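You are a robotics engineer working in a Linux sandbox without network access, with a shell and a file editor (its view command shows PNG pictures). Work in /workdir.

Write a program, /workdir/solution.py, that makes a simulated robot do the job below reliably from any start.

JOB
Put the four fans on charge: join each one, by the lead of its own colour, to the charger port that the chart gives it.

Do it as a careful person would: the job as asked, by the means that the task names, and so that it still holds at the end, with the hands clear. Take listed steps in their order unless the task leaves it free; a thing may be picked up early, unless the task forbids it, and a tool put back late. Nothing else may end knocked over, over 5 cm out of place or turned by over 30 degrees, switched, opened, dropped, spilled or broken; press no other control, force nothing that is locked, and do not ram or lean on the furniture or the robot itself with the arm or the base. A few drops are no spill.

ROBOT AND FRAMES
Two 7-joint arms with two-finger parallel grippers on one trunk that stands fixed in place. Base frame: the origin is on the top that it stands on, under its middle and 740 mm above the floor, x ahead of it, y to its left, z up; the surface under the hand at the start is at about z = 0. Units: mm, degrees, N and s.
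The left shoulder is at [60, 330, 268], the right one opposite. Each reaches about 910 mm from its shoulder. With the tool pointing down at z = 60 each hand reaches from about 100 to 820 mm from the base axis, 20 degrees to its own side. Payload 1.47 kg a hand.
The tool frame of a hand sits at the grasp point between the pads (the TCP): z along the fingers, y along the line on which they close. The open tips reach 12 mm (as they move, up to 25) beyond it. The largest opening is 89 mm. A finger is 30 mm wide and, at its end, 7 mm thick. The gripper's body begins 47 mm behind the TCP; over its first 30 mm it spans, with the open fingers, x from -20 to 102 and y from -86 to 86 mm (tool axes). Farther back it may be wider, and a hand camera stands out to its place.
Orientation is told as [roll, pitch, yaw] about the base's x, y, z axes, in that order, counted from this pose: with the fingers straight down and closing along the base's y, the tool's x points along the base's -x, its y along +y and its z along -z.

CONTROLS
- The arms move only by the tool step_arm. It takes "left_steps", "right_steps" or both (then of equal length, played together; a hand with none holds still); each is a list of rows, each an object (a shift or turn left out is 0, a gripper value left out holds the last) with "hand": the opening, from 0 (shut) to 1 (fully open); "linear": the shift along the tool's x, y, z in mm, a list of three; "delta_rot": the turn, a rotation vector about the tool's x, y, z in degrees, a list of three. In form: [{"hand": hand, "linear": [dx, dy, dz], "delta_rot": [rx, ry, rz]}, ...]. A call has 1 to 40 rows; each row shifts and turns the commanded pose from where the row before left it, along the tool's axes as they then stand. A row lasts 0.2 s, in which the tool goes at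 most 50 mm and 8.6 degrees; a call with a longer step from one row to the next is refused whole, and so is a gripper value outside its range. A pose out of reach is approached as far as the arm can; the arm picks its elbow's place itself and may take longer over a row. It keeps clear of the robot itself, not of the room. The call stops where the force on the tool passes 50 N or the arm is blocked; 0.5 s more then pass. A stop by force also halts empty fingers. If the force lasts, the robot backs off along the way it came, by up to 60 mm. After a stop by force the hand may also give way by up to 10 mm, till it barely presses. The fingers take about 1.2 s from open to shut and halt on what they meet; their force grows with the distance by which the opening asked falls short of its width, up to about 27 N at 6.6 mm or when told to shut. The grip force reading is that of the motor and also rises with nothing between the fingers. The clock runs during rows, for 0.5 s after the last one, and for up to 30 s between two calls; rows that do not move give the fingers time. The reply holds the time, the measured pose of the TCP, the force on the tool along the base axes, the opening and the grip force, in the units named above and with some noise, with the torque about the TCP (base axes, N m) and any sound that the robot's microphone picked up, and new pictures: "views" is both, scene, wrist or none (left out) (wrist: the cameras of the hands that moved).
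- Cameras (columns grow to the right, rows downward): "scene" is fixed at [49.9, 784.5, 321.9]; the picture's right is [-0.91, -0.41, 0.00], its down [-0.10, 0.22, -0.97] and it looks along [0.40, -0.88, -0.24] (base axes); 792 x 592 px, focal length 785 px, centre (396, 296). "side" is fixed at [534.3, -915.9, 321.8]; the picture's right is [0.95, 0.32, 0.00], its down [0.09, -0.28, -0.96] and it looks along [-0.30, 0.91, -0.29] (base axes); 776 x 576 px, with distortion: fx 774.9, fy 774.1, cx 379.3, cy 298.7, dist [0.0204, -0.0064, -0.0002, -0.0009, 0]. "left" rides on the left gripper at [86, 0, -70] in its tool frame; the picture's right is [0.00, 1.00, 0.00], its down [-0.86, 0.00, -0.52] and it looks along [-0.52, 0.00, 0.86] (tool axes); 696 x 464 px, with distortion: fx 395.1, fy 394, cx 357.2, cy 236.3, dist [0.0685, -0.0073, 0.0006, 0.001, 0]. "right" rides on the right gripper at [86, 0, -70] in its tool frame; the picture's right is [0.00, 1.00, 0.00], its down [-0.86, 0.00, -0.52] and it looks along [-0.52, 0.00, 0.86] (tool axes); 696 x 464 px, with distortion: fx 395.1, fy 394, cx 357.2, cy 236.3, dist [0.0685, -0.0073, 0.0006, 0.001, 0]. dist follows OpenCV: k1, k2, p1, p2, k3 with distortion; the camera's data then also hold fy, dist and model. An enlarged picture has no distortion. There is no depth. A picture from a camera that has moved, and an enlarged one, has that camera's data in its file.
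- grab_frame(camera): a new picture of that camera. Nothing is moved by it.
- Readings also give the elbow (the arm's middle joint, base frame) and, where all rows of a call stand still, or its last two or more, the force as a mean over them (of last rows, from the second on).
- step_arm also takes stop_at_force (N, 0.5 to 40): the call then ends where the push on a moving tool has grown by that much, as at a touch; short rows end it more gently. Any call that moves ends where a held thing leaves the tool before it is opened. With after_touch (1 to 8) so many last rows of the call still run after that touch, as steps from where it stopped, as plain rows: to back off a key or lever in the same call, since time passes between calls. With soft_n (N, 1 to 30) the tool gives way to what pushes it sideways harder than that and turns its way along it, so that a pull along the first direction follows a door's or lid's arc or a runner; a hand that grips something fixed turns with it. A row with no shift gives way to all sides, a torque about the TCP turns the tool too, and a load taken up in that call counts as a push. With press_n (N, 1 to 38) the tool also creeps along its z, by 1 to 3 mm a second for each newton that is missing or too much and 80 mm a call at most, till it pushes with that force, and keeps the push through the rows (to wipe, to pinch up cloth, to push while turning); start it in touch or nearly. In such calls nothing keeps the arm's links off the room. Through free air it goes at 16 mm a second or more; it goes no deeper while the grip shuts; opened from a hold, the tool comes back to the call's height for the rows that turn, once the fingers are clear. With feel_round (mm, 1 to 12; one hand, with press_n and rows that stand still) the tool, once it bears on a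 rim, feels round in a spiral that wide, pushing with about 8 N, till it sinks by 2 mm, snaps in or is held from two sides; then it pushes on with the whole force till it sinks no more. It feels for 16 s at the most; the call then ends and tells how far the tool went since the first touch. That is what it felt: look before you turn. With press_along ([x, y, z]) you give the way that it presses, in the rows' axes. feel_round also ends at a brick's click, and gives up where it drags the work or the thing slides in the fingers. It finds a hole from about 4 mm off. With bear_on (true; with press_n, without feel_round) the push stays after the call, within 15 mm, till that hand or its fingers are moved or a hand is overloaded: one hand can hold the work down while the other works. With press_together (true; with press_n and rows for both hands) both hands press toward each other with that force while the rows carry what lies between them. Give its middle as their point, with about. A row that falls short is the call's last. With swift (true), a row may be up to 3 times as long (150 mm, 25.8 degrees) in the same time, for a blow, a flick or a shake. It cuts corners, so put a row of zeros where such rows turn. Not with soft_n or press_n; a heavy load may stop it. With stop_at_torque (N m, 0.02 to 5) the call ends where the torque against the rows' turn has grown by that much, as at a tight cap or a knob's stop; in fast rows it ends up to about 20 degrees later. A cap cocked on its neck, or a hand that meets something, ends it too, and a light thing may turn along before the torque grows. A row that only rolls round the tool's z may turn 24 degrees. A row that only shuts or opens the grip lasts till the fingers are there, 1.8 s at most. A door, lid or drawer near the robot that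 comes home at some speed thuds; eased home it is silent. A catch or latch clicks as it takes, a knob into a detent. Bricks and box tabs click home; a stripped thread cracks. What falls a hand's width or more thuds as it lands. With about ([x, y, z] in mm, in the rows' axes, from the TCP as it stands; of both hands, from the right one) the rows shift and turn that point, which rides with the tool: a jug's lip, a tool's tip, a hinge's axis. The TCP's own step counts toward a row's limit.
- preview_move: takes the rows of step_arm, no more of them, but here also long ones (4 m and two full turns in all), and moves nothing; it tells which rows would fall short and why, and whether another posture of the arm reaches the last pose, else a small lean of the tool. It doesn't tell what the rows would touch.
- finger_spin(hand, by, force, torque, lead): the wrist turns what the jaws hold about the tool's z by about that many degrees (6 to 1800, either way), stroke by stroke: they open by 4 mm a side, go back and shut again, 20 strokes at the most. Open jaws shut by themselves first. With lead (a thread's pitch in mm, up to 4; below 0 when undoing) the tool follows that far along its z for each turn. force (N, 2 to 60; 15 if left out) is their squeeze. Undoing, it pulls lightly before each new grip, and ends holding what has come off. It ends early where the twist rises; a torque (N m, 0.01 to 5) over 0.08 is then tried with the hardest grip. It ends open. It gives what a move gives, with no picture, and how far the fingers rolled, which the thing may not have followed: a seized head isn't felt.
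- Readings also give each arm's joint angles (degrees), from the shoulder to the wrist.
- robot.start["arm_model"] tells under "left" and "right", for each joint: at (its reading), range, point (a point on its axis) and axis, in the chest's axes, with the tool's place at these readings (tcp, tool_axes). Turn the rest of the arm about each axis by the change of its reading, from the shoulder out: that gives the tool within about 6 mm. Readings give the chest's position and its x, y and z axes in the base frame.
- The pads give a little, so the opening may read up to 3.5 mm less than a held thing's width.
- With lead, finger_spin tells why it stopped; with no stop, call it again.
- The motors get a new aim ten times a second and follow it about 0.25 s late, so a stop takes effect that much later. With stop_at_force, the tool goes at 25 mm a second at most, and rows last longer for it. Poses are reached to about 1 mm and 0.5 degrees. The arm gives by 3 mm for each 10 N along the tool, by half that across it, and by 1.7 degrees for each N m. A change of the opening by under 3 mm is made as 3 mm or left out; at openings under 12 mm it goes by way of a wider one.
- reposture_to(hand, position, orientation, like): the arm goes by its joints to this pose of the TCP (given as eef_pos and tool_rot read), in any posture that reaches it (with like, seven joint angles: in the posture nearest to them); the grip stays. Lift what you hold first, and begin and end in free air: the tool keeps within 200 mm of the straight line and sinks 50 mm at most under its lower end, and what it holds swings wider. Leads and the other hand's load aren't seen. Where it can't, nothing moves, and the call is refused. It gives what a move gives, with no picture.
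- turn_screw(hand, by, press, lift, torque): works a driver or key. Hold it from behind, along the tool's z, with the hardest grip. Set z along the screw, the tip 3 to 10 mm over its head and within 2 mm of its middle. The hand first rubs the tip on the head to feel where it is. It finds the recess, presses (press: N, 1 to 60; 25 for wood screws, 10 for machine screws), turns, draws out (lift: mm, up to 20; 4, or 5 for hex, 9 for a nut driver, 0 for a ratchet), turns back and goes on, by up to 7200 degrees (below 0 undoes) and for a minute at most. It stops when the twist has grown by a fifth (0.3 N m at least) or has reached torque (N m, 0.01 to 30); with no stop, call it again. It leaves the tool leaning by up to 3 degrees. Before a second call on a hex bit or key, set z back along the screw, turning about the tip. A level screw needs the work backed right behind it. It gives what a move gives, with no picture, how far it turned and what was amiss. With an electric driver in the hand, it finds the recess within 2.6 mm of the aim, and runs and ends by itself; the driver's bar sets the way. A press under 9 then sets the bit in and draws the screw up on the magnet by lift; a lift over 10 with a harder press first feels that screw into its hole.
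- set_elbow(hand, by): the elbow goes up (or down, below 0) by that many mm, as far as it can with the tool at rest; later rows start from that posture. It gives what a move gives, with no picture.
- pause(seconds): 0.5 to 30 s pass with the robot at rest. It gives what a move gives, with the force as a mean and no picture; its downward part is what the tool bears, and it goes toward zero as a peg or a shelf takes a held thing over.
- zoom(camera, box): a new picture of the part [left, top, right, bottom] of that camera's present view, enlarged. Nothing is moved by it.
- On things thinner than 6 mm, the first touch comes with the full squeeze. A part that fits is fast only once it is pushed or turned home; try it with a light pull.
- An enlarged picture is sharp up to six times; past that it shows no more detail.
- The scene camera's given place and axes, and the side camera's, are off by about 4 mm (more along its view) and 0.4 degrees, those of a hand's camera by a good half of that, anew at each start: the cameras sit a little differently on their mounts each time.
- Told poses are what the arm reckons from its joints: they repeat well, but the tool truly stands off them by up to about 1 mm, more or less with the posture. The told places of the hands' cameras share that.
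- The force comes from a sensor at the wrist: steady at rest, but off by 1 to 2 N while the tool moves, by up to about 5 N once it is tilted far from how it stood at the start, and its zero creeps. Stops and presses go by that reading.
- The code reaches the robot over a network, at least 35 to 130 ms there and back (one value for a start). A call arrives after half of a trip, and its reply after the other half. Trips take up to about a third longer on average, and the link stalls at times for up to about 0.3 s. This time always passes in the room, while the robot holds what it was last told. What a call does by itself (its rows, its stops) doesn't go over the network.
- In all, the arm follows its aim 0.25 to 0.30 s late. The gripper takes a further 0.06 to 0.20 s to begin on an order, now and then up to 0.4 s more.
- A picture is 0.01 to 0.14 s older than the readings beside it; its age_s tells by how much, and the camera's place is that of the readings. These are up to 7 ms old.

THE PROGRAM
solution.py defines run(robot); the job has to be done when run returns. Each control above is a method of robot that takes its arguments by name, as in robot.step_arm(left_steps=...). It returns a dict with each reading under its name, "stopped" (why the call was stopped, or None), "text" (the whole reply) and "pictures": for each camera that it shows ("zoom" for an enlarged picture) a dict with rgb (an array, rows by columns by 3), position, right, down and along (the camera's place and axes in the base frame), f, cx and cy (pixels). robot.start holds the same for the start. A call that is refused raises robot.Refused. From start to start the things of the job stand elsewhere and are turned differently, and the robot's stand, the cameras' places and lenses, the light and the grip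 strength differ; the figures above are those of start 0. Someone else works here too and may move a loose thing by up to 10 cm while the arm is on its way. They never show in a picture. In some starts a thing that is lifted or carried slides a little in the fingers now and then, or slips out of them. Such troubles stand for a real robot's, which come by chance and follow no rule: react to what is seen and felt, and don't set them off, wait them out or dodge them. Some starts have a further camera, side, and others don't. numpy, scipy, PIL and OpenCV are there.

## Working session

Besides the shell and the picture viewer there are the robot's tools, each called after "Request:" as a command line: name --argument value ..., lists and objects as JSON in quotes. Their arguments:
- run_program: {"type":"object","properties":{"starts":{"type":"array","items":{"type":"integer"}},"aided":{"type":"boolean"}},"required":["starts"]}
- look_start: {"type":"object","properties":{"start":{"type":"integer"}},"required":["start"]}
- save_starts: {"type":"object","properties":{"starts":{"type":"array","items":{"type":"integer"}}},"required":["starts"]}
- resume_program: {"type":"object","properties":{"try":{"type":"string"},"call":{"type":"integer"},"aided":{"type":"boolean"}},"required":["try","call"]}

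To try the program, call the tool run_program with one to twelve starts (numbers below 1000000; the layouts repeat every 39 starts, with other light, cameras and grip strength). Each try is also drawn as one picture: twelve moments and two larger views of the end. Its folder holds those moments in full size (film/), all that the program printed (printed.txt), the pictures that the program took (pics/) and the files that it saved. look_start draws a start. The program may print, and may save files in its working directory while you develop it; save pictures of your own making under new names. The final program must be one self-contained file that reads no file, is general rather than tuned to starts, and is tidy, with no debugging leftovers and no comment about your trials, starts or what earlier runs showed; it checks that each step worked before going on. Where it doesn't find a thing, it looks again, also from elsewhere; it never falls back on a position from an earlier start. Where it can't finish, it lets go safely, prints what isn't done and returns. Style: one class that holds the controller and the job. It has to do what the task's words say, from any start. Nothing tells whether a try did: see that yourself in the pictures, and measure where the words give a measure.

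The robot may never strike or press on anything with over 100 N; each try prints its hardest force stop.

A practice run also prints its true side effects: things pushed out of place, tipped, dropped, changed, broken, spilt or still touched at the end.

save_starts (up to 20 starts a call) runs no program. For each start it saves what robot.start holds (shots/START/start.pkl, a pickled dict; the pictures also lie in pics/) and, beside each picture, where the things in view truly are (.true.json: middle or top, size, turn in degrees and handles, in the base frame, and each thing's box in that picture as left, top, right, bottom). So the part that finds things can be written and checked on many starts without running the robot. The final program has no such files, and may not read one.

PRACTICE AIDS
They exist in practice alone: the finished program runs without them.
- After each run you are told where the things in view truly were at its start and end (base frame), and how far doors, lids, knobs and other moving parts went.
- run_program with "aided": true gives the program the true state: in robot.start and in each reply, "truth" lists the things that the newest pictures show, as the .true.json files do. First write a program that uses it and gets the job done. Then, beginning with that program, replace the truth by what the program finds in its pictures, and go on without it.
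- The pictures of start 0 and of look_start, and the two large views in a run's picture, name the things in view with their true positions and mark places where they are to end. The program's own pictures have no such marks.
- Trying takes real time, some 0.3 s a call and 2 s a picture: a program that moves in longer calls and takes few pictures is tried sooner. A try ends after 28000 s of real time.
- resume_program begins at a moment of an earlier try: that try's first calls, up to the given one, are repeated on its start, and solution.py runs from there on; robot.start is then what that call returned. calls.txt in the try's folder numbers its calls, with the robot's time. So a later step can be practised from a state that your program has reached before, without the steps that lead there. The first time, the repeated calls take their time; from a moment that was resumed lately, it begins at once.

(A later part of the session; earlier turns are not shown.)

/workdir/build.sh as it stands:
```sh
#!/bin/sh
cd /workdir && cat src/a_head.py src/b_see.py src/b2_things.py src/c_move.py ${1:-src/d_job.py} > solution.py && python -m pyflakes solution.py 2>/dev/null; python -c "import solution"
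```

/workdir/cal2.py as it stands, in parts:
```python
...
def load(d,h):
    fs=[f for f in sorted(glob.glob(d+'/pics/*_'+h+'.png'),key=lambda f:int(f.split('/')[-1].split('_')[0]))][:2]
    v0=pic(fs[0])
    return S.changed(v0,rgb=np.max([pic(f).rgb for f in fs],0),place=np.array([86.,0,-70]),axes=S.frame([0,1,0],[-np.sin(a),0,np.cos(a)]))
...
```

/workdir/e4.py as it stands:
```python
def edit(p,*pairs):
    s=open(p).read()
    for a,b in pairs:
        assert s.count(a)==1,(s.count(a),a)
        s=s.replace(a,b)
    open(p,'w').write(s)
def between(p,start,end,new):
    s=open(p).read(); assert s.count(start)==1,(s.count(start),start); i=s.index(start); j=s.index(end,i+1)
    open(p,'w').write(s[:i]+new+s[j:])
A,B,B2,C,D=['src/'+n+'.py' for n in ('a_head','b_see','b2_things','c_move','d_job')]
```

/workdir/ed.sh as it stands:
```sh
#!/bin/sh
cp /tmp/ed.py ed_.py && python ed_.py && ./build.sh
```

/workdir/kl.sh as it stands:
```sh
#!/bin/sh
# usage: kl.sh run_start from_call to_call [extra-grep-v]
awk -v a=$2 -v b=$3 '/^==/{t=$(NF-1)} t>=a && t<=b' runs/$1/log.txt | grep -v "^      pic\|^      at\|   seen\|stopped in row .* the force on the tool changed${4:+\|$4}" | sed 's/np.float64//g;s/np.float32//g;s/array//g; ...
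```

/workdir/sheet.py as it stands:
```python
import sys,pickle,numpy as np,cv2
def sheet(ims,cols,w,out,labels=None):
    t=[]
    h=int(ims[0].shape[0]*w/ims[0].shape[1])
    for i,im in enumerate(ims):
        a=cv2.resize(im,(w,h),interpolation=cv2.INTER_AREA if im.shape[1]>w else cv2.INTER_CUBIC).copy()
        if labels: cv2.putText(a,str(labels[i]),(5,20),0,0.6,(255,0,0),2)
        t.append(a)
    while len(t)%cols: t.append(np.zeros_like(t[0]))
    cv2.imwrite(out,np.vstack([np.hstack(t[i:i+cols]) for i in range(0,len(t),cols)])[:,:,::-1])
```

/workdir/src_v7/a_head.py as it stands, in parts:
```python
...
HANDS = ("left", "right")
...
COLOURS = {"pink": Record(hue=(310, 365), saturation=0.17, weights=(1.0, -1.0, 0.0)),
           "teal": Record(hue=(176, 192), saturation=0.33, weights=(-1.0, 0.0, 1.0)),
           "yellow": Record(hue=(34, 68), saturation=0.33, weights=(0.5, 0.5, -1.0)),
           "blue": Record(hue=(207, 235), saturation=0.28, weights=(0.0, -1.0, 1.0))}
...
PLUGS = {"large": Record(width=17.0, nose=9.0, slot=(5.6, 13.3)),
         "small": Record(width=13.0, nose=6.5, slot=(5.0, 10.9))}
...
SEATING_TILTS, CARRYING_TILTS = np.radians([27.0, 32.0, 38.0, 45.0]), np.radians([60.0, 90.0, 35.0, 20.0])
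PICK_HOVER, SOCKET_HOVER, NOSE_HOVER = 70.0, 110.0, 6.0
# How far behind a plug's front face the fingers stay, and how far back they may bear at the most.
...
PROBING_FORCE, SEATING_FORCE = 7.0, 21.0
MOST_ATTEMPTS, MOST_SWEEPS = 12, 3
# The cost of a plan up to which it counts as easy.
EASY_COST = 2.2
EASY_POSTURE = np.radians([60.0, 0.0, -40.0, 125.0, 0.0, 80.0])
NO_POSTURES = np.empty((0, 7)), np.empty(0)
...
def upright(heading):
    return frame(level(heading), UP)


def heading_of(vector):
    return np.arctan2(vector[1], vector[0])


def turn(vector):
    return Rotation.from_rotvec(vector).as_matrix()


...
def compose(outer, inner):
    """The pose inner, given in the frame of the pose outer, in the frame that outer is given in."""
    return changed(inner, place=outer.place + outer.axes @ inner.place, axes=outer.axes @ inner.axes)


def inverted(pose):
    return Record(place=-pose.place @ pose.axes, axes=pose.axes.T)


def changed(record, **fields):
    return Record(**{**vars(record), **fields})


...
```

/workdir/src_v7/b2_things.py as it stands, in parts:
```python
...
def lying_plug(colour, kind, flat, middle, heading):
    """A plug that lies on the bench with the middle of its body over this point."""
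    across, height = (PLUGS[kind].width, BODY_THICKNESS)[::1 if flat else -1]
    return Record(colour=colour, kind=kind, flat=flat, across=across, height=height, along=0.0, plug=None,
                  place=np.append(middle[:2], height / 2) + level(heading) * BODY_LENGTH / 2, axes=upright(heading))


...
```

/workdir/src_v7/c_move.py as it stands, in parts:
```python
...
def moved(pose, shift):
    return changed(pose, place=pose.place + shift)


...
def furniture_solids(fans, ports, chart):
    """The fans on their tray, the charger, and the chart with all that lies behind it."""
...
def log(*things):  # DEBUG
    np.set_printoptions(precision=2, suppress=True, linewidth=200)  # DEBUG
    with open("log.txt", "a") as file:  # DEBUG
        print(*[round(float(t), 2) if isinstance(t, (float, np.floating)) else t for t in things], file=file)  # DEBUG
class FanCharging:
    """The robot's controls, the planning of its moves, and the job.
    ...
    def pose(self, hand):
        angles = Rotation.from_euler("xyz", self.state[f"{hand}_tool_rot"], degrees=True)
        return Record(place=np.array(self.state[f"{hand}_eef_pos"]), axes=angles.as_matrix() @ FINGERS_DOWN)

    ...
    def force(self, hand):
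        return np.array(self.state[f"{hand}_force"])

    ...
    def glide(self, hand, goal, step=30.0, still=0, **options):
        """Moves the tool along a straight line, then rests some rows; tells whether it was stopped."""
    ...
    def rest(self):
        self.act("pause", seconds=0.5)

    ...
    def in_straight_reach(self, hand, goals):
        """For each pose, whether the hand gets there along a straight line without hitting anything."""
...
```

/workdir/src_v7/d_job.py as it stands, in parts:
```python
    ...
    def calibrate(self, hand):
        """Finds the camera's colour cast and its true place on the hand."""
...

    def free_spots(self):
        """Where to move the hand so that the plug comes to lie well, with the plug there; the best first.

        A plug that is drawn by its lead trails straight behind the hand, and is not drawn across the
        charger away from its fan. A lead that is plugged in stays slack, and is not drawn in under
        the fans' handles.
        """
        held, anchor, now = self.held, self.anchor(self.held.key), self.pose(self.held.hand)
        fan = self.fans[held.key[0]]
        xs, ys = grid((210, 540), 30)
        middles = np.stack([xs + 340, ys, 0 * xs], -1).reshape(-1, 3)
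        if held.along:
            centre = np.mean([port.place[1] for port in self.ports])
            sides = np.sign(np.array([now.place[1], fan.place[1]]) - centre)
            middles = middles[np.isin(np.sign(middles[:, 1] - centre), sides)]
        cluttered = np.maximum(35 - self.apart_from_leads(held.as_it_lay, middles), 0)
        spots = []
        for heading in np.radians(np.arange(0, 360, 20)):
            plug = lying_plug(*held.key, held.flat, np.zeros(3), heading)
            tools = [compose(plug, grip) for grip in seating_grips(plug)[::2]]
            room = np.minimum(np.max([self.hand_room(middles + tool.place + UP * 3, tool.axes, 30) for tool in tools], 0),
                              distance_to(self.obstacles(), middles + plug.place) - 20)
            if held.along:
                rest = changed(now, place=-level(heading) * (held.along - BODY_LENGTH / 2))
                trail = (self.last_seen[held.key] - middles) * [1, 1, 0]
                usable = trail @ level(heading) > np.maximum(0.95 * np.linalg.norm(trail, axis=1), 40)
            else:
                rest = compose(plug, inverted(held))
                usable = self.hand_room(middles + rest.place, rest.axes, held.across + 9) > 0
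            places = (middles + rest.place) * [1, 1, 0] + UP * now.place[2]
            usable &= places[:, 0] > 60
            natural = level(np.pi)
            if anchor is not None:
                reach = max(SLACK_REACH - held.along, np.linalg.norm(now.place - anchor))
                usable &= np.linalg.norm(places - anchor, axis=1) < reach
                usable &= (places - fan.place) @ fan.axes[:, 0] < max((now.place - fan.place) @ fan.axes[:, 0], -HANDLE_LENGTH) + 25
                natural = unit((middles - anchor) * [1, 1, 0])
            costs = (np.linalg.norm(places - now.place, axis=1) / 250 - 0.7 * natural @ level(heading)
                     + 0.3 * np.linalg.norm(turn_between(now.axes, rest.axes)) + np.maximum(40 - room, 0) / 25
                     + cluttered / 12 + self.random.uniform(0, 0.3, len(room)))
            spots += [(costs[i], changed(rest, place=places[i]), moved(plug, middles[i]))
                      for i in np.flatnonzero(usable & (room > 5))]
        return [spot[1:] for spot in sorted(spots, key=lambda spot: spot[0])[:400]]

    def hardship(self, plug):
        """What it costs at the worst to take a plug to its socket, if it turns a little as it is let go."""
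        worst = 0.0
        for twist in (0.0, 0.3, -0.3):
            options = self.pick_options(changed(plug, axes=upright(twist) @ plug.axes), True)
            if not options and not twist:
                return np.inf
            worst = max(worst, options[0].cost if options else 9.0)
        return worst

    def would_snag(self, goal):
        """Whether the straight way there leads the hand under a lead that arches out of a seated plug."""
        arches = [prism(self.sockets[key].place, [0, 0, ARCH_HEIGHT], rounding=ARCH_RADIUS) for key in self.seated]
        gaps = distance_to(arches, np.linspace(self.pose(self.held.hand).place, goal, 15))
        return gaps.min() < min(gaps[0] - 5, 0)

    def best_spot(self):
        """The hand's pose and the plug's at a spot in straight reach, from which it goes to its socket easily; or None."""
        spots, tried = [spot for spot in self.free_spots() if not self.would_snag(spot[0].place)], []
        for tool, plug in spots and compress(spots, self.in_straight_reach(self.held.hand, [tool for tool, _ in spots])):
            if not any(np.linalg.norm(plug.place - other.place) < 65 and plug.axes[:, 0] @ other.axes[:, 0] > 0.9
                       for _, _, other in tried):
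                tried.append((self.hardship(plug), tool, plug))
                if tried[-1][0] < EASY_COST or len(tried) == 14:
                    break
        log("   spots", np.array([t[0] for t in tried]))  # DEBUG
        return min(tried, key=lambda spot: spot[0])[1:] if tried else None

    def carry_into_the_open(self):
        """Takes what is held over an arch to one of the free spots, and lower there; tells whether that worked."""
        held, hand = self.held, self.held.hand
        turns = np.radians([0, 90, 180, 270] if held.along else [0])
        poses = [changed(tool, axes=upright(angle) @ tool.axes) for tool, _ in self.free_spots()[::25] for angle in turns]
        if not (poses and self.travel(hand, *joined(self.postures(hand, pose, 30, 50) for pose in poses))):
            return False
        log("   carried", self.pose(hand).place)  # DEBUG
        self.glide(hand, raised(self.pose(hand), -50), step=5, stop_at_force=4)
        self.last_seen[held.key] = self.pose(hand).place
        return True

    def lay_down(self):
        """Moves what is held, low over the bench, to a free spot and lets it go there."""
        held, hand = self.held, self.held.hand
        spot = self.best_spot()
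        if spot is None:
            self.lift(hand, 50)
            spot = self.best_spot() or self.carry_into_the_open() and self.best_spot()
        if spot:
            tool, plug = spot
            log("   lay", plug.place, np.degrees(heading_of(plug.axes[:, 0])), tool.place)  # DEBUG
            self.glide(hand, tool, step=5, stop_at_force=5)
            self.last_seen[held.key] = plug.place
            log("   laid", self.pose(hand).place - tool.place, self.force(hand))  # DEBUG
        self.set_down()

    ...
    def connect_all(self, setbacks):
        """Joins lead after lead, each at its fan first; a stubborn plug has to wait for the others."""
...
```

View /workdir/runs/029_start94/film.png

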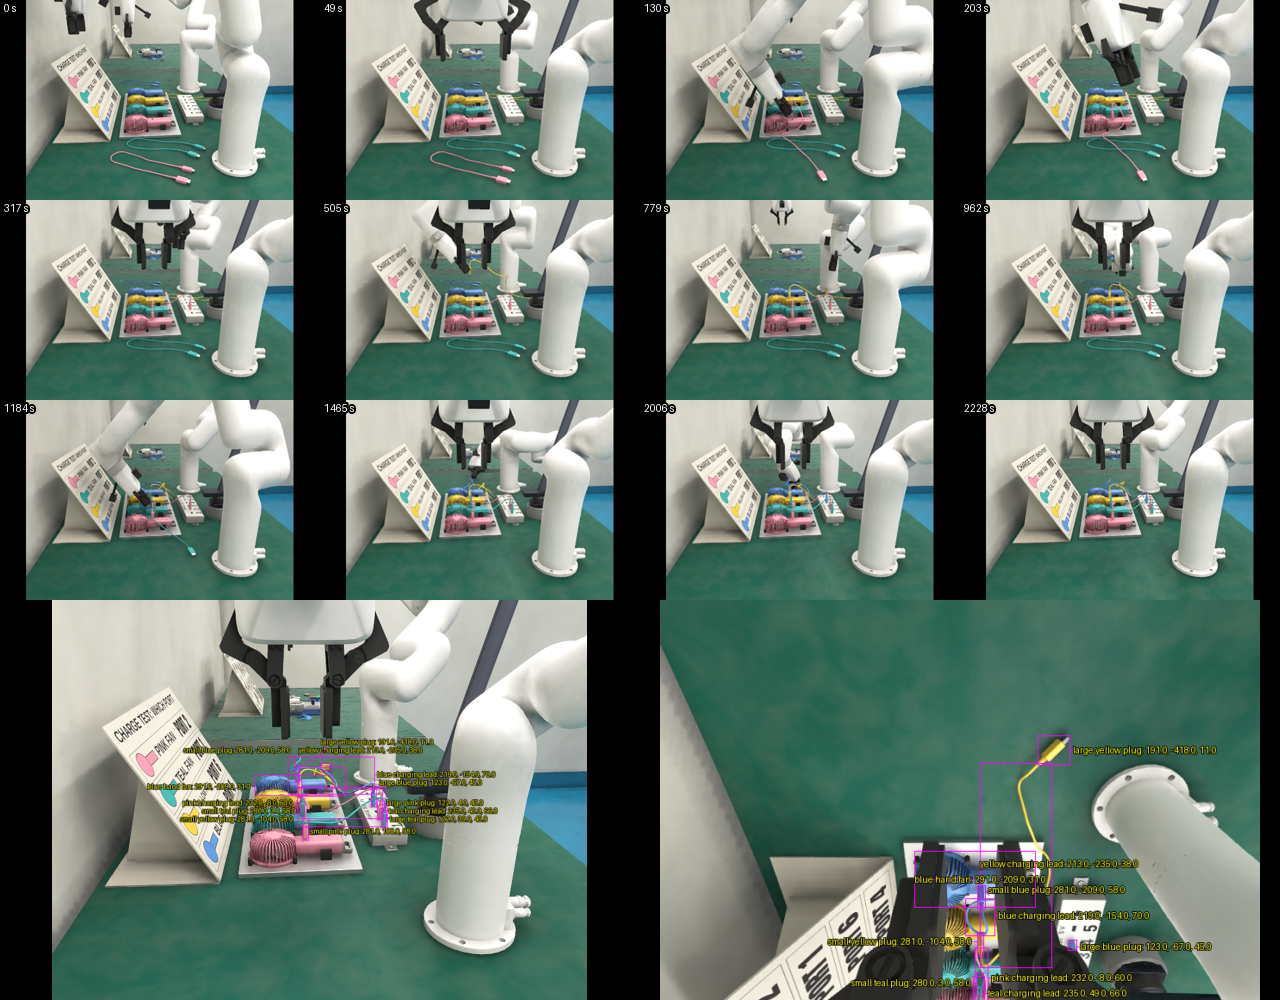

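```bash
cd /workdir && grep -v "pic \|feed\|  at \|  # " runs/029_start94/log.txt | cut -c1-200 | sed -n "/== ('yellow', 'large') .* 156/,\$p" | grep -v "slot\|push\|tight\|own set\|depth\|socket" | head -130;  grep -v "pic \|feed\|  at \|  # " runs/029_start133/log.txt | cut -c1-200 | sed -n "/== ('yellow', 'large') .* 79/,/== ('teal/p" | head -40
```

```text
== ('yellow', 'large') 967 1561.3 230.19
   seen yellow large False [ 183.42 -404.53    8.51] -116.87 [0.49 1.  ]
   awkward no hand can take it where it lies
   plan right 35.0 0.97 [ 108.  -74.  -84.  158.  -56.  128. -152.] False
   lying False 1.0 [ 184.88 -404.09    8.53]
   stereo [4.08 0.39] 0.52 (-4, 9.0)
   close large False [ 184.81 -404.25   10.47] -116.41 4.08 1.0
   touch [ 0.48  0.26 -1.79] [-0.8  0.2  1.3]
   shut [ 0.38  0.16 -0.89] [-0.7 -0.1  0.9] 8.8
   spots [inf inf inf inf inf inf inf inf inf]
   lay [ 179.28 -399.      8.5 ] -140.0 [ 200.6  -381.11   49.5 ]
   laid [ 0.1   0.61 -0.4 ] [-0.6  0.   0.8]
SETBACK ('yellow', 'large') no hand can take it where it lies
== ('yellow', 'large') 999 1616.8 241.64
   seen yellow large False [ 183.6  -402.58    8.51] -125.69 [0.49 1.  ]
   awkward no hand can take it where it lies
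   plan right 60.0 2.24 [  86.  -85.  -68.  163.  -58.  120. -161.] False
   lying False 1.0 [ 184.72 -402.41    8.52]
   stereo [3.36 0.78] -1.06 (-3, 9.0)
   close large False [ 184.52 -402.82   10.13] -125.49 3.36 0.99
   touch [-0.96 -0.34  0.4 ] [-0.5 -0.1  1.6]
   shut [-0.96 -0.34  0.5 ] [-0.5 -0.1  1.4] 8.8
   pieces 995 [ 184.52 -402.82   10.13] [(array([ 196., -385.,   13.]), 20, -128), (array([ 205., -374.,   12.]), 36, -124), (array([ 213., -363.,    9.]), 49, -130), (array([ 222., -353.,    6.]), 62
   plan right 35.0 0.89 [ 109.  -61.  -84.  152.  -49.  119. -156.] False
   touch [  0.22  -0.19 -11.41] [-0.3  0.1  1.1]
   shut [  0.12  -0.19 -11.31] [-0.7  0.2  1.1] 8.8
   plan right 35.0 0.8 [115.  48. -88. 150.  15.  82. 129.] False
   touch [-0.24  0.39 -5.42] [-1.1  0.   1.7]
   shut [-0.24  0.39 -4.42] [-0.9  0.   1.2] 1.5
   spots []
   spots []
SETBACK ('yellow', 'large') no hand can take it where it lies
== ('yellow', 'large') 1071 1730.4 257.25
   seen yellow large False [ 191.3  -410.65    8.51] -120.59 [0.53 1.  ]
   awkward no hand can take it where it lies
   plan right 35.0 0.97 [ 107.  -79.  -85.  154.  -57.  132. -151.] False
   lying False 1.0 [ 193.27 -410.18    8.5 ]
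   stereo [-2.07  0.17] 0.32 (2, 9.0)
   close large False [ 193.63 -409.77    8.49] -120.71 -2.07 0.95
   touch [-0.01 -0.16 -1.5 ] [-0.8  0.2  1.3]
   shut [-0.31  0.14 -0.2 ] [-0.8  0.3  0.9] 9.2
   spots [inf inf inf inf inf inf inf inf inf inf]
   lay [ 179.28 -399.      8.5 ] -140.0 [ 200.34 -381.33   50.7 ]
   laid [ 0.06 -0.17  0.2 ] [-0.6 -0.9  0.4]
SETBACK ('yellow', 'large') no hand can take it where it lies
== ('yellow', 'large') 1101 1785.4 271.48
   seen yellow large False [ 176.44 -397.66    8.51] -142.26 [0.27 0.72]
   seen yellow large False [ 177.39 -398.91    8.51] -136.35 [0.52 0.65]
   awkward no hand can take it where it lies
   pieces 1100 [ 177.39 -398.91    8.51] [(array([ 195., -382.,   12.]), 24, -140), (array([ 207., -371.,   13.]), 40, -136), (array([ 217., -362.,   11.]), 53, -137), (array([ 227., -352.,    8.]), 6
   plan right 35.0 0.83 [114.  57. -89. 150.  21.  85. 122.] False
   touch [  0.83  -0.18 -10.19] [ 0.2 -0.3  1.5]
   shut [  0.83  -0.18 -10.29] [ 0.3 -0.4  1. ] 2.5
   spots [2.41]
   lay [ 209.28 -369.      4.5 ] -140.0 [ 250.1  -334.74   49.5 ]
   laid [-0.6  -0.66 -0.6 ] [-0.3 -0.2  0.7]
SETBACK ('yellow', 'large') no hand can take it where it lies
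== ('yellow', 'large') 1140 1851.2 286.4
   seen yellow large False [ 200.89 -381.88    8.51] -141.99 [0.5 0.6]
   awkward it was not found
   pieces 1000 [ 200.94 -382.18    3.5 ] [(array([ 220., -363.,   15.]), 30, -143), (array([ 230., -354.,   16.]), 43, -133), (array([ 241., -343.,   15.]), 57, -133), (array([ 250., -330.,    8.]), 7
   plan right 60.0 0.75 [  95.  -93.  -69.  155.  -57.  128. -149.] False
   touch [  0.55   1.14 -10.86] [ 0.3 -0.3  1. ]
   shut [  0.55   1.14 -10.86] [ 0.2 -0.4  0.8] 9.2
   plan right 60.0 0.5 [  94.  -79.  -70.  154.  -55.  116. -155.] False
   touch [ -0.37  -0.11 -12.43] [ 0.2 -0.3  1.3]
   shut [ -0.27  -0.01 -11.23] [ 0.1 -0.1  0.8] 2.0
   spots []
   spots []
SETBACK ('yellow', 'large') it was not found
== ('yellow', 'large') 1241 2010.5 317.85
   seen yellow large True [ 204.91 -384.37    4.49] -131.45 [0.58 0.59]
   seen yellow large False [ 202.1  -382.03    8.51] -141.23 [0.32 0.56]
   awkward no hand can take it where it lies
   plan right 60.0 0.51 [  85.  -69.  -72.  156.  -53.  105. -157.] False
   lying False 0.38 [ 202.8  -380.68    8.51]
   close large False [ 202.8  -380.68    8.51] -143.38 -0.03 0.38
   pieces 1120 [ 202.1  -382.03    8.51] [(array([ 219., -366.,   16.]), 25, -142), (array([ 230., -356.,   17.]), 41, -128), (array([ 239., -345.,   15.]), 52, -134), (array([ 248., -335.,   13.]), 6
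   plan right 60.0 0.77 [ 104.  -96.  -71.  151.  -59.  130. -146.] False
   touch [ -0.22   0.35 -11.57] [ 0.4 -0.1  1.8]
   shut [ -0.22   0.25 -11.67] [ 0.3 -0.4  1.3] 2.5
   spots []
   spots []
SETBACK ('yellow', 'large') no hand can take it where it lies
== ('yellow', 'large') 1284 2075.5 328.48
   seen yellow large False [ 210.28 -386.05    8.51] -129.21 [0.53 1.  ]
   awkward no hand can take it where it lies
   plan right 35.0 0.79 [119.  23. -95. 155.  -7.  75. 147.] False
   lying False 0.99 [ 210.98 -386.02    8.53]
   stereo [-8.68  0.32] 1.18 (9, 11.0)
   close large False [ 211.76 -385.18    8.4 ] -129.11 -8.65 1.0
   plan right 20.0 0.86 [ 97.  15. -72. 150. -14.  80. 157.] False
   lying False 1.0 [ 211.85 -385.29    8.41]
   stereo [-8.79  0.23] 0.84 (9, 11.0)
   close large False [ 211.93 -385.24    8.4 ] -129.05 -8.76 1.0
   touch [ 0.36 -0.46 -3.05] [0.2 0.2 1.6]
   shut [ 0.06 -0.66 -1.65] [ 0.2 -0.1  0.9] 9.2
   spots [inf inf inf inf inf inf inf inf inf]
   lay [ 179.28 -429.      8.5 ] -140.0 [ 203.71 -408.5    48.7 ]
   laid [-1.31  0.6  -0.2 ] [-0.5 -0.2  1.1]
SETBACK ('yellow', 'large') no hand can take it where it lies
== ('yellow', 'large') 1326 2147.1 345.09
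   seen yellow large False [ 179.18 -430.83    8.51] -134.85 [0.5 1. ]
   awkward no hand can take it where it lies
   plan right 35.0 0.91 [  95.  -68.  -86.  153.  -55.  124. -154.] False
   lying False 0.99 [ 179.78 -429.82    8.53]
   stereo [-9.14  0.37] 0.27 (10, 11.0)
   close large False [ 180.55 -429.06    8.39] -134.51 -9.1 1.0
   plan right 20.0 0.96 [109.  20. -92. 157. -14.  76. 152.] False
   lying False 1.0 [ 180.29 -429.53    8.32]
   stereo [-9.55  0.11] 0.89 (10, 11.0)
   close large False [ 180.23 -429.6     8.38] -134.47 -9.5 1.0
   touch [ 0.23  0.07 -2.82] [0.3 0.1 1.7]
   shut [ 0.03  0.07 -1.82] [-0.4 -0.1  1.3] 8.8
   spots [inf inf inf inf inf inf inf inf]
   lay [ 179.28 -429.      8.5 ] -140.0 [ 204.06 -408.2    49.  ]
   laid [-0.86 -0.5   0.3 ] [-0.4 -0.5  1.2]
SETBACK ('yellow', 'large') no hand can take it where it lies
== ('yellow', 'large') 428 795.2 155.43
   seen yellow large False [ 173.85 -280.02    8.5 ] 145.32 [0.49 1.  ]
   awkward no hand can take it where it lies
   plan right 35.0 0.65 [  65.  -23.  -83.  155.    1.   79. -152.] False
   lying False 1.0 [ 175.69 -280.14    8.51]
   stereo [-0.71  1.47] -4.06 (5, 10.0)
   close large False [ 175.35 -280.04    8.5 ] 145.71 -0.0 0.65
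   touch [ 0.03 -0.37 -0.83] [-1.3  0.6  0.5]
   shut [ 0.03 -0.17  0.37] [-1.2  0.8 -0.1] 9.2
   spots [inf inf inf inf inf inf inf inf inf inf]
   lay [ 176.  -360.     8.5] 180.0 [ 203.72 -360.     50.6 ]
   laid [ 0.58  0.4  -0.6 ] [ 0.  -0.5 -0.1]
SETBACK ('yellow', 'large') no hand can take it where it lies
== ('yellow', 'large') 460 854.6 167.68
   seen yellow large True [ 189.91 -372.15    4.51] -132.25 [1.   0.64]
   seen yellow large False [ 218.76 -272.99    8.5 ] 105.45 [0.45 0.7 ]
   plan left 32.0 3.61 [  66.   45.   -1.   88.   79.   54. -122.] [ 80.  14. -14. 111.  34.  73.  50.]
   lying True 1.0 [ 190.89 -371.09    4.53]
   stereo [0.11 0.83] 0.13 (0, 5.0)
   close large True [ 191.17 -370.84    4.5 ] -132.23 0.0 0.84
   touch [ 0.28  0.06 -0.87] [ 0.7 -0.4  0.3]
   shut [-0.02  0.36  0.93] [ 0.8 -0.4  0.5] 17.3
   tight [-0.73  0.21 -0.02] 0.78 (array([-15.26,  -0.38,   0.15]), 91)
   slot (array([ 122.21, -140.3 ,   30.  ]), np.float64(-0.3), np.float32(0.78), np.float64(1.0)) False
   slot (array([ 122.24, -140.25,   30.  ]), np.float64(-0.4), np.float32(0.74), np.float64(1.0)) False
   socket [ 122.2  -140.28   29.98] False
   tight [-0.04 -0.13  0.  ] 0.69 (array([-15.08,   0.64,  -0.39]), 1)
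      own set() False
   push [ 0.   -0.53] [-1.07 -0.15 15.03]
   pushed [ 0.   -0.53] True -0.78 1.75 13.8 -9.37 [-0.57  0.25 -0.27] 0.3
   depth -0.58 {'left': np.float64(-0.5569884276881856), 'right': np.float64(-0.720973122785786)}
== ('teal', 'small') 528 947.6 173.51
```

```bash
cd /workdir && ./kl.sh 029_start130 226 612 "feed\|   push \|slot" | cut -c1-170 | head -70; echo; ./kl.sh 029_start122 832 1279 "feed\|   push \|slot" | cut -c1-170 | head -70; cat pk.py | head -30
```

```text
# pk.py RUN_startS KEY(e.g. ps) COLS W [first] [count]: pictures taken during attempts at that plug, with the log line after each
import sys,re,glob,cv2
from sheet import sheet
d='runs/'+sys.argv[1]; want=sys.argv[2]; first=int(sys.argv[5]) if len(sys.argv)>5 else 0; count=int(sys.argv[6]) if len(sys.argv)>6 else 12
fs=[f for f in sorted(glob.glob(d+'/pics/*.png'),key=lambda f:int(f.split('/')[-1].split('_')[0])) if not f.split('/')[-1].startswith('000')]
L=open(d+'/log.txt').read().split('\n'); k=0; key=''; out=[]
for i,l in enumerate(L):
    if l.startswith('=='): key=''.join(x[0] for x in re.findall(r"'(\w+)'",l))
    if l.startswith('      pic'):
        if key==want and k<len(fs): out.append((fs[k],(L[i+1].split() or [''])[0]))
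        k+=1
print(len(out)); out=out[first:first+count]
sheet([cv2.imread(f)[:,:,::-1] for f,_ in out],int(sys.argv[3]),int(sys.argv[4]),'v/o.png',[f"{first+j} {f.split('/')[-1][:3]} {t}" for j,(f,t) in enumerate(out)])
```

```bash
cd /workdir && cat kl.sh; for a in "029_start130 yellow" "029_start122 teal"; do set -- $a; grep -v "pic \|feed\|  at \|  # \|   push \|slot\|seen\|lying\|stereo" runs/$1/log.txt | cut -c1-150 | awk "/^== \\('$2', 'small'/{p=1} /^== \\('$2', 'large'/{p=0} p" | head -60; echo; done; python pk.py 029_start130 ys 5 300 0 25
```

```text
#!/bin/sh
# usage: kl.sh run_start from_call to_call [extra-grep-v]
awk -v a=$2 -v b=$3 '/^==/{t=$(NF-1)} t>=a && t<=b' runs/$1/log.txt | grep -v "^      pic\|^      at\|   seen\|stopped in row .* the force on the tool changed${4:+\|$4}" | sed 's/np.float64//g;s/np.float32//g;s/array//g;s/  */ /g' | cut -c1-170 | uniq
== ('yellow', 'small') 167 225.9 25.71
   plan right 32.0 1.39 [ 54.  48. -67. 119.  31. 108. 155.] [ 56.  22. -30.  99.  23.  93.  18.]
   close small True [ 288.31 -315.66    4.5 ] 162.99 0.0 0.99
   touch [-0.13  0.71  2.03] [-0.1  0.8  2.2]
   shut [-0.13  0.71  2.83] [-0.1  0.4  0.4] 12.9
   tight [ 0.14  0.08 -0.02] 0.76 (array([-15.36,   0.2 ,   0.13]), 90)
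   socket [381.73 -53.13  42.35] False
   tight [-0.05 -0.18 -0.02] 0.69 (array([-15.69,   0.4 ,  -0.3 ]), 0)
      own set() False
   pushed [0. 0.] False 0.34 1.27 21.3 -2.53 [-2.3  -0.27  7.87] 0.0
   sweep [21.08 21.35  0.  ] True 0.97 [21.5  21.43  1.37] [-0.4  0.2  0.5]
   sweep [-21.35  21.08   0.  ] True 2.57 [-22.4   21.03   2.47] [-0.2  0.2  0. ]
   socket [380.12 -53.23  42.42] False
   tight [ 0.24  0.08 -0.01] 0.67 (array([-16.05,  -0.17,   0.62]), 3)
      own set() False
   pushed [0. 0.] False -0.04 1.53 21.5 -3.84 [-1.3  -0.24  8.46] 0.2
   sweep [-0.3 30.   0. ] True 0.46 [-0.2  31.16  0.86] [-0.3  0.6  0. ]
   sweep [-30.   -0.3   0. ] True 0.26 [-29.7   -0.44   0.06] [ 0.1  0.6 -0.1]
   socket [380.43 -53.19  42.61] False
   tight [-0.32  0.02 -0.02] 0.68 (array([-16.18,   0.07,  -0.18]), 1)
      own set() False
   pushed [0. 0.] False -0.07 1.49 21.7 -3.0 [-1.14 -0.12  9.2 ] 0.1
   sweep [-21.43  20.99   0.  ] True 2.4 [-22.54  20.88   1.7 ] [-0.4  0.2  0.1]
   sweep [-20.99 -21.43   0.  ] False 1.0 [-20.84 -21.22   1.3 ] [-0.3  0.3  0.1]
   socket [379.9  -53.11  42.21] False
   tight [-0.39 -0.06 -0.02] 0.67 (array([-15.5 ,   0.24,   0.21]), 1)
      own set() False
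   pushed [0. 0.] False 0.94 1.4 23.4 -2.4 [-1.55 -0.17  9.  ] 0.1
   spots [1.32]
   lay [ 266.  -390.     4.5] 180.0 [ 297.89 -389.97   96.1 ]
   laid [ 0.31 -0.13 -0.5 ] [0.1 0.6 0.1]
== ('yellow', 'small') 431 612.3 49.78
   plan right 32.0 1.2 [ 53.  25. -49. 131.  -4.  87. 155.] [ 56.  22. -30.  99.  23.  93.  18.]
   close small True [ 266.04 -394.05    4.5 ] -154.59 -2.59 0.97
   touch [ 0.02 -0.21 -1.42] [0.1 0.5 0. ]
   shut [-0.08 -0.01  0.48] [-0.3  0.5 -0.2] 12.9
   tight [ 0.33  0.2  -0.01] 0.74 (array([-15.65,  -0.72,   0.6 ]), 87)
   socket [380.26 -53.1   42.4 ] False
   tight [-0.04 -0.19 -0.01] 0.65 (array([-15.32,   0.21,   0.33]), 0)
      own set() False
   pushed [0. 0.] True 0.29 1.4 18.2 -5.21 [-0.7  -0.03  1.29] 0.2
   depth -0.69 {'left': np.float64(0.5541878173601907), 'right': np.float64(-0.41327998845405384)}

== ('teal', 'small') 551 831.5 83.67
   plan left 27.0 1.37 [ -17.   21.   29.  132.   25.   84. -156.] [ 26.  -3.  33. 132. -34.  41. -95.]
   close small True [246.24 140.16   4.5 ] -152.63 -0.0 1.0
   touch [ 0.53  0.36 -1.11] [-0.1  0.3  0. ]
   shut [0.23 0.36 0.49] [ 0.1 -0.6 -0.3] 12.8
   tight [-0.95 -0.08 -0.03] 0.51 (array([-15.13,   0.75,  -3.59]), 104)
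   socket [380.76 -45.93  42.05] False
   tight [ 0.45 -0.09 -0.02] 0.35 (array([-16.32,   0.17,  -3.68]), 14)
      own set() False
   pushed [ 0.   -0.64] False -0.38 0.1 7.8 -0.48 [0.03 0.07 8.32] 0.2
   pushed [0.   0.56] False -0.23 0.15 7.8 -0.38 [-0.87  0.07  8.02] 0.0
   pushed [ 0.   -1.84] False -0.05 1.73 21.1 -3.88 [1.73 1.57 9.92] 0.6
   sweep [-21.2  -21.23  -0.  ] True 0.12 [-20.97 -21.33  -0.78] [ 0.1  0.  -0.9]
   sweep [-21.23  21.2    0.  ] False 1.0 [-21.07  21.27   2.22] [ 0.  -0.4 -1.1]
   socket [379.02 -45.94  42.64] False
   tight [-0.05  0.02 -0.02] 0.38 (array([-16.29,   0.59,  -3.78]), 11)
      own set() False
   pushed [ 0.   -0.64] False -0.99 1.68 21.9 -6.12 [0.2  1.18 8.18] -0.1
   sweep [-0.28 30.    0.  ] False 1.0 [-0.   30.28  2.48] [ 0.1 -0.1 -0.8]
   sweep [-30.    -0.28   0.  ] False 1.0 [-29.2   -0.52   1.38] [ 0.2 -0.2 -1. ]
   socket [380.4  -46.01  41.39] False
   tight [-1.17 -0.15 -0.03] 0.39 (array([-15.75,   0.64,  -3.75]), 8)
      own set() False
   pushed [ 0.   -0.64] False 0.76 1.74 21.4 -2.99 [0.26 1.04 8.61] -0.3
   sweep [-21.2   21.22   0.  ] True 0.61 [-20.94  20.84   0.91] [ 0.3 -0.7 -1.2]
   sweep [-21.22 -21.2    0.  ] True 0.51 [-21.34 -21.46  -0.19] [-0.1 -0.1 -1. ]
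   socket [379.57 -45.89  41.83] False
   tight [-0.61  0.16 -0.02] 0.35 (array([-16.31,   0.9 ,  -4.64]), 7)
      own set() False
   pushed [ 0.   -0.64] True -0.06 1.74 19.3 -7.63 [-1.01  0.26 -0.53] 0.9
   depth 1.01 {'left': np.float64(0.350964740890947), 'right': np.float64(-1.2)}

30
```

View /workdir/v/o.png

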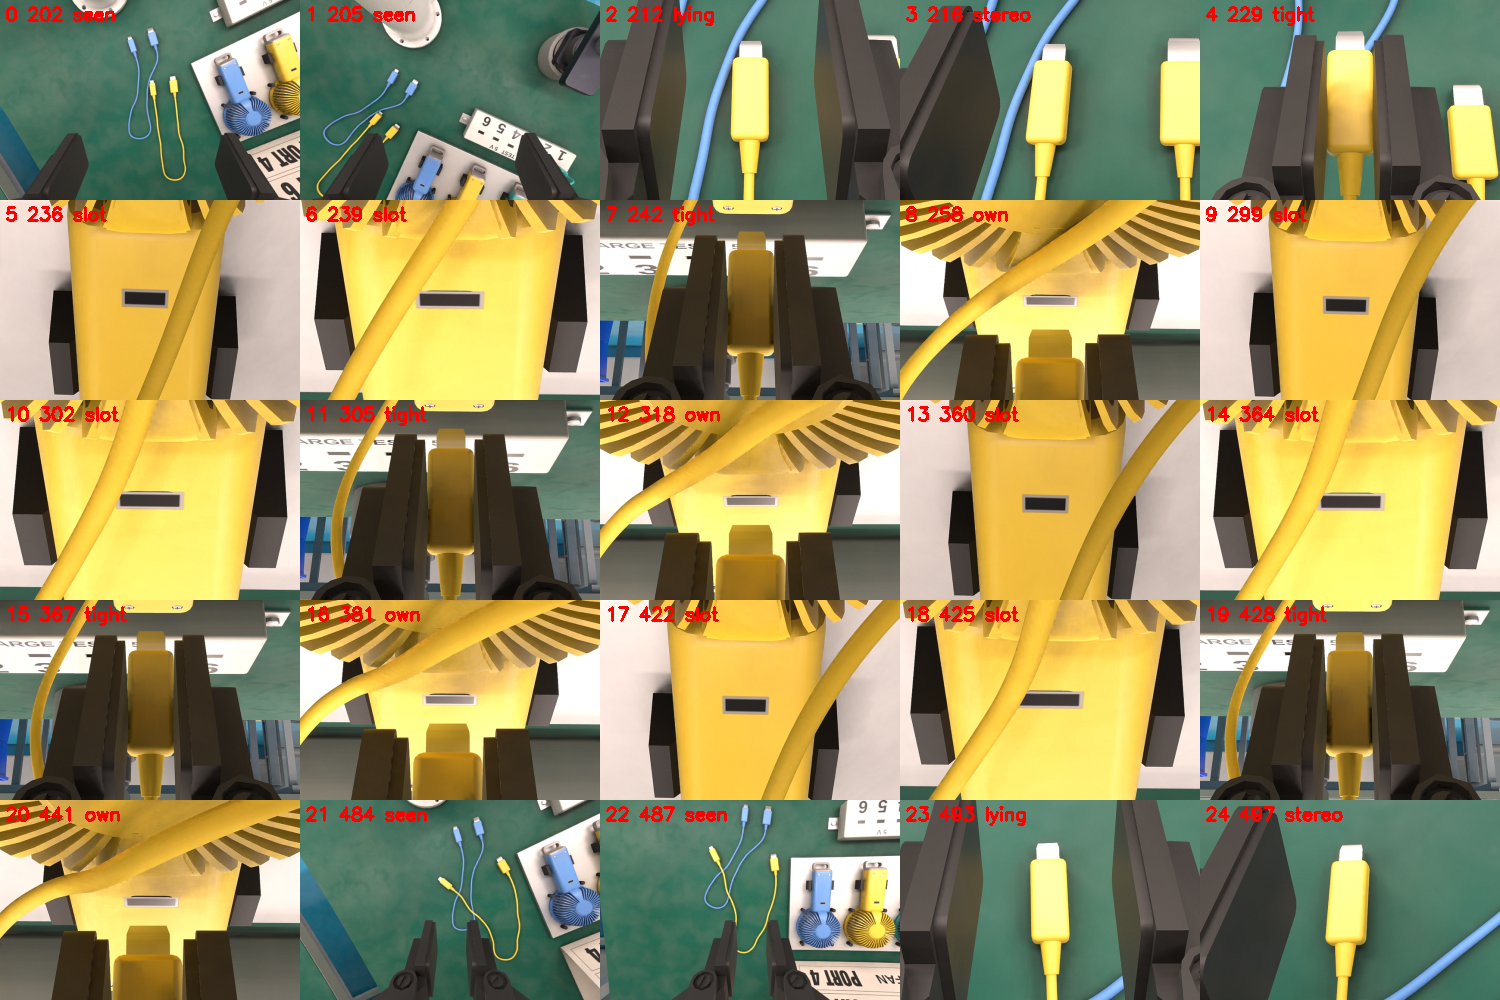

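```bash
cd /workdir && cat > /tmp/ed.py <<'EOF'
from e4 import *
edit(D,("    def free_spots(self):","    def free_spots(self, roll=0.0):"),
("""        the fans' handles.
        \"\"\"
""","""        the fans' handles. A plug on its side falls flat if it is let go with a roll.
        \"\"\"
"""),
("plug = lying_plug(*held.key, held.flat, np.zeros(3), heading)","plug = lying_plug(*held.key, held.flat or roll != 0, np.zeros(3), heading)"),
("rest = compose(plug, inverted(held))","rest = compose(changed(plug, axes=plug.axes @ turn([roll, 0, 0])), inverted(held))"))
between(D,"    def best_spot(self):","    def carry_into_the_open",'''    def rated_spots(self, roll):
        """Some unlike spots in straight reach, each with how hard it is to take the plug to its socket from there."""
        spots, rated = [spot for spot in self.free_spots(roll) if not self.would_snag(spot.tool.place)], []
        for spot in spots and compress(spots, self.in_straight_reach(self.held.hand, [spot.tool for spot in spots])):
            if not any(np.linalg.norm(spot.plug.place - other.plug.place) < 65
                       and spot.plug.axes[:, 0] @ other.plug.axes[:, 0] > 0.9 for other in rated):
                rated.append(changed(spot, hardship=self.hardship(spot.plug)))
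                if rated[-1].hardship < EASY_COST or len(rated) == 14:
                    break
        log("   spots", roll, np.array([spot.hardship for spot in rated]))  # DEBUG
        return rated

    def best_spot(self):
        """The spot from which the plug goes to its socket most easily, toppled if it must be; or None."""
        rated = self.rated_spots(0.0)
        if not self.held.flat and all(spot.hardship > HARD_COST for spot in rated):
            rated += self.rated_spots(TOPPLING_ROLL) + self.rated_spots(-TOPPLING_ROLL)
        return min(rated, key=lambda spot: min(spot.hardship, 2 * HARD_COST) * self.random.uniform(0.9, 1.1), default=None)

''')
edit(D,("""            spots += [(costs[i], changed(rest, place=places[i]), moved(plug, middles[i]))
""","""            spots += [Record(cost=costs[i], tool=changed(rest, place=places[i]), plug=moved(plug, middles[i]))
"""),
("return [spot[1:] for spot in sorted(spots, key=lambda spot: spot[0])[:400]]","return sorted(spots, key=lambda spot: spot.cost)[:400]"),
("poses = [changed(tool, axes=upright(angle) @ tool.axes) for tool, _ in self.free_spots()[::25] for angle in turns]",
 "poses = [changed(spot.tool, axes=upright(angle) @ spot.tool.axes) for spot in self.free_spots()[::25] for angle in turns]"),
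("""            tool, plug = spot
            log("   lay", plug.place, np.degrees(heading_of(plug.axes[:, 0])), tool.place)  # DEBUG
            self.glide(hand, tool, step=5, stop_at_force=5)
            self.last_seen[held.key] = plug.place
            log("   laid", self.pose(hand).place - tool.place, self.force(hand))  # DEBUG
""","""            log("   lay", spot.plug.place, np.degrees(heading_of(spot.plug.axes[:, 0])), spot.tool.place, spot.plug.flat, held.flat)  # DEBUG
            self.glide(hand, spot.tool, step=5, stop_at_force=5)
            self.last_seen[held.key] = spot.plug.place
            log("   laid", self.pose(hand).place - spot.tool.place, self.force(hand))  # DEBUG
"""),
("worst = max(worst, options[0].cost if options else 9.0)","worst = max(worst, options[0].cost if options else HARD_COST)"),
("Where to move the hand so that the plug comes to lie well, with the plug there; the best first.","Poses of the tool that lay the plug down well, each with the plug as it then lies; the best first."))
edit(A,("""# The cost of a plan up to which it counts as easy.
EASY_COST = 2.2
""","""# The costs of a plan up to which it counts as easy, and from which on it is hardly to be carried out.
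EASY_COST, HARD_COST = 2.2, 9.0
"""),("MOST_ATTEMPTS, MOST_SWEEPS = 12, 3","MOST_ATTEMPTS, MOST_SWEEPS = 16, 3"),
("PICK_HOVER, SOCKET_HOVER,","TOPPLING_ROLL = np.radians(35.0)\nPICK_HOVER, SOCKET_HOVER,"))
EOF
./ed.sh; grep -n "reposture_to\|step_arm" runs/029_start94/calls.txt | sed -n '1,3p'; grep -n "== ('yellow', 'large')" runs/029_start94/log.txt; sed -n 960,968p runs/029_start94/calls.txt | cut -c1-150; cat exp.sh; cat exp5.py | head -50
```

```text
1:1 2.4 s reposture_to
2:2 4.8 s reposture_to
3:3 6.1 s reposture_to
298:== ('yellow', 'large') 356 562.4 89.81
321:== ('yellow', 'large') 389 637.3 117.46
475:== ('yellow', 'large') 507 871.0 157.35
500:== ('yellow', 'large') 540 938.2 176.32
795:== ('yellow', 'large') 967 1561.3 230.19
819:== ('yellow', 'large') 999 1616.8 241.64
866:== ('yellow', 'large') 1071 1730.4 257.25
890:== ('yellow', 'large') 1101 1785.4 271.48
920:== ('yellow', 'large') 1140 1851.2 286.4
991:== ('yellow', 'large') 1241 2010.5 317.85
1027:== ('yellow', 'large') 1284 2075.5 328.48
1058:== ('yellow', 'large') 1326 2147.1 345.09
960 1552.2 s step_arm
961 1553.4 s step_arm
962 1554.7 s step_arm
963 1555.9 s step_arm
964 1557.2 s step_arm
965 1558.4 s step_arm
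966 1559.8 s step_arm
967 1561.3 s step_arm
968 1563.3 s reposture_to
#!/bin/sh
cd /workdir && cat src/d_job.py $1 > /tmp/job.py && ./build.sh /tmp/job.py

class Mini(FanCharging):
    def __init__(self, robot):
        self.robot, self.state, self.calls, self.truth, self.held, self.popped = robot, robot.start, 0, {}, None, False
        self.out_of_reach, self.known_seats = {h: [] for h in HANDS}, {}
        self.rest()

def run(robot):
    job=Mini(robot); h=min(HANDS,key=job.opening)
    np.set_printoptions(precision=2,suppress=True,linewidth=200)
    p0=job.pose(h); f0=job.force(h)
    hold=None; plan=[2,2]
    for i in range(26):
        d=plan.pop() if plan else 1.0
        now=job.pose(h); f=job.force(h)-f0
        if f[2]>21: break
        give=np.clip(0.2*f,-.7,.7)
        if f[2]>5 and hold is None: hold=now.place
        if hold is not None: give=np.clip(0.2*f+1.2*(hold-now.place),-1.2,1.2)
        job.glide(h,moved(now,[give[0],give[1],-d]),still=2)
        snap=job.heard('snap')
        if f[2]>2:
            r=robot.zoom(camera=h,box=[250,200,460,340])
            t=min((t for t in r['truth'] if 'plug' in t['name']),key=lambda t:np.linalg.norm(t['centre']-now.place))
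            print(give[:2],job.pose(h).place-p0.place,job.force(h)-f0,snap,t['centre'][2],t['tilt'])
        if snap: break
```

Request:
save_starts --starts '[94]'

```text
shots/94: start.pkl, pics/000_scene.true.json, pics/000_right.true.json, pics/000_left.true.json, pics/000_side.true.json
```

```bash
cd /workdir && head -12 runs/029_start94/log.txt | grep -v "  at \|pic " | cut -c1-250; grep "survey\|chart\|   socket" runs/029_start94/log.txt | cut -c1-260; grep -n "def find_fan" -A40 src/b2_things.py | grep "return\|Record"; grep -n "def find_ports" -A40 src/b2_things.py | grep "return\|Record"
```

```text
mount left [ 88.55   0.97 -73.98] [-24.33 -24.18  87.46] [0.98 1.   1.1 ]
mount right [ 86.53  -0.97 -69.68] [-24.32 -24.27  87.69] [0.99 1.   1.06]
survey 440 90 None {'pink': (array([280.9 , 108.23,  42.2 ]), np.float64(-0.5)), 'teal': (array([280.49,   2.27,  42.2 ]), np.float64(0.0)), 'yellow': (array([ 280.02, -103.84,   42.2 ]), np.float64(1.7))}
survey 440 -90 None {'blue': (array([ 280.49, -210.4 ,   42.2 ]), np.float64(0.6))}
survey 330 90 [120.5   39.28  30.  ] {}
chart namespace(foot=array([408.02, -27.29,   0.  ]), heading=np.float64(-0.018140371152256925), ports={'blue': 4, 'yellow': 6, 'teal': 1, 'pink': 2}, misfit=np.float64(0.8999999999999999))
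   socket [282.7  108.75  42.52] False
   socket [122.17   4.06  29.89] False
   socket [ 282.62 -103.7    41.72] False
   socket [281.84   2.77  41.87] False
   socket [122.35  39.83  30.24] False
   socket [ 283.09 -209.53   42.29] False
   socket [124.13 -68.47  30.62] False
116-        return None
117-    socket = Record(kind="small", colour=colour, place=fan.place, axes=upright(fan.heading))
119-    return slot if slot and slot.support > 0.7 else socket
128-        return (np.abs(x) < CHARGER_HALF[0]) & (np.abs(y) < CHARGER_HALF[1])
135-        slots = [find_slot(view, Record(kind="large", place=box.place + axes @ [PORT_OFFSET, y, 0], axes=axes), 11)
145-                return [Record(kind="large", place=place, axes=axes) for place in row]
147-    return None
128-        return (np.abs(x) < CHARGER_HALF[0]) & (np.abs(y) < CHARGER_HALF[1])
135-        slots = [find_slot(view, Record(kind="large", place=box.place + axes @ [PORT_OFFSET, y, 0], axes=axes), 11)
145-                return [Record(kind="large", place=place, axes=axes) for place in row]
147-    return None
154-    return np.stack([right, -up, np.cross(up, right)], 1)
160-        return cv2.GaussianBlur(cv2.resize(np.float32(mask), (18, 30), interpolation=cv2.INTER_AREA), (0, 0), 1.2).ravel()
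```

```bash
cd /workdir && cat > exp6.py <<'EOF'


def run(robot):
    import pickle
    robot.start = pickle.load(open("/workdir/shots/94/start.pkl", "rb"))
    j = FanCharging(robot); j.rest()
    for hand in HANDS:
        j.calibrate(hand)
    ax = upright(0)
    j.fans = {c: Record(place=np.array([280.5, y, 42.2]), axes=ax, colour=c, kind='small') for c, y in zip(['pink', 'teal', 'yellow', 'blue'], (108, 2, -104, -210))}
    j.ports = [Record(place=np.array([120.9, 39.4 - 36 * i, 30]), axes=ax, kind='large') for i in range(6)]
    j.chart = Record(foot=np.array([407, -28.6, 0]), heading=-0.014, ports={'blue': 4, 'yellow': 6, 'teal': 1, 'pink': 2})
    for colour, fan in j.fans.items():
        j.sockets[colour, 'small'] = fan; j.sockets[colour, 'large'] = changed(j.ports[j.chart.ports[colour] - 1], colour=colour)
    j.furniture = furniture_solids(j.fans.values(), j.ports, j.chart)
    j.seated = set(j.sockets) - {('yellow', 'large')}
    j.last_seen['yellow', 'large'] = np.array([183, -402, 8.])
    setbacks = {(colour, kind): [] for colour in COLOURS for kind in PLUGS}
    try:
        j.connect_all(setbacks)
    except KeyboardInterrupt:
        pass
    print(len(j.seated), setbacks['yellow', 'large'])
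EOF
./exp.sh exp6.py
```

```text
(no output)
```

Request:
resume_program --try "029_start94" --call 967 --aided true

```text
start 94: the program crashed; ended at 1595 s after 26 calls; force stops 0; side effects: none; picture: runs/031_start94/film.png
truly, at the start (base frame, mm): pink charging lead middle [327.0, 310.0, 2.0]; large pink plug middle [224.0, 393.0, 5.0], turned -118.0 degrees; small pink plug middle [202.0, 350.0, 5.0], turned -118.0 degrees; teal charging lead middle [275.0, 216.0, 2.0]; large teal plug middle [171.0, 282.0, 5.0], turned -128.0 degrees; small teal plug middle [143.0, 244.0, 5.0], turned -128.0 degrees; yellow charging lead middle [92.0, -207.0, 2.0]; large yellow plug middle [-38.0, -182.0, 5.0], turned -55.0 degrees; small yellow plug middle [-9.0, -221.0, 5.0], turned -55.0 degrees; blue charging lead middle [347.0, -484.0, 2.0]; large blue plug middle [236.0, -410.0, 5.0], turned -113.0 degrees; small blue plug middle [219.0, -455.0, 5.0], turned -113.0 degrees; port chart middle [515.0, -28.0, 133.0], turned -91.0 degrees; blue hand fan middle [292.0, -209.0, 31.0], turned -90.0 degrees; yellow hand fan middle [292.0, -103.0, 31.0], turned -90.0 degrees; teal hand fan middle [292.0, 3.0, 31.0], turned -90.0 degrees
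truly, at the end (base frame, mm): pink charging lead middle [232.0, -8.0, 60.0]; large pink plug middle [122.0, 4.0, 45.0], turned 91.0 degrees; small pink plug middle [281.0, 108.0, 58.0], turned 91.0 degrees; teal charging lead middle [236.0, 49.0, 67.0]; large teal plug middle [122.0, 40.0, 45.0], turned 90.0 degrees; small teal plug middle [281.0, 3.0, 58.0], turned 90.0 degrees; yellow charging lead middle [209.0, -198.0, 45.0]; large yellow plug middle [174.0, -309.0, 5.0], turned 67.0 degrees; small yellow plug middle [282.0, -103.0, 58.0], turned 91.0 degrees; blue charging lead middle [208.0, -124.0, 30.0]; large blue plug middle [94.0, -52.0, 35.0], turned 161.0 degrees; small blue plug middle [248.0, -172.0, 24.0], turned 19.0 degrees; blue hand fan middle [292.0, -209.0, 31.0], turned -90.0 degrees; yellow hand fan middle [292.0, -103.0, 31.0], turned -90.0 degrees; port chart middle [515.0, -28.0, 133.0], turned -91.0 degrees; teal hand fan middle [290.0, 3.0, 31.0], turned -90.0 degrees
Traceback (most recent call last):
  File "solution.py", line 1995, in run
    j.calibrate(hand)
    ~~~~~~~~~~~^^^^^^
  File "solution.py", line 1272, in calibrate
    raise Setback(f"the {hand} camera's place could not be checked")
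<run_path>.Setback: the right camera's place could not be checked
```

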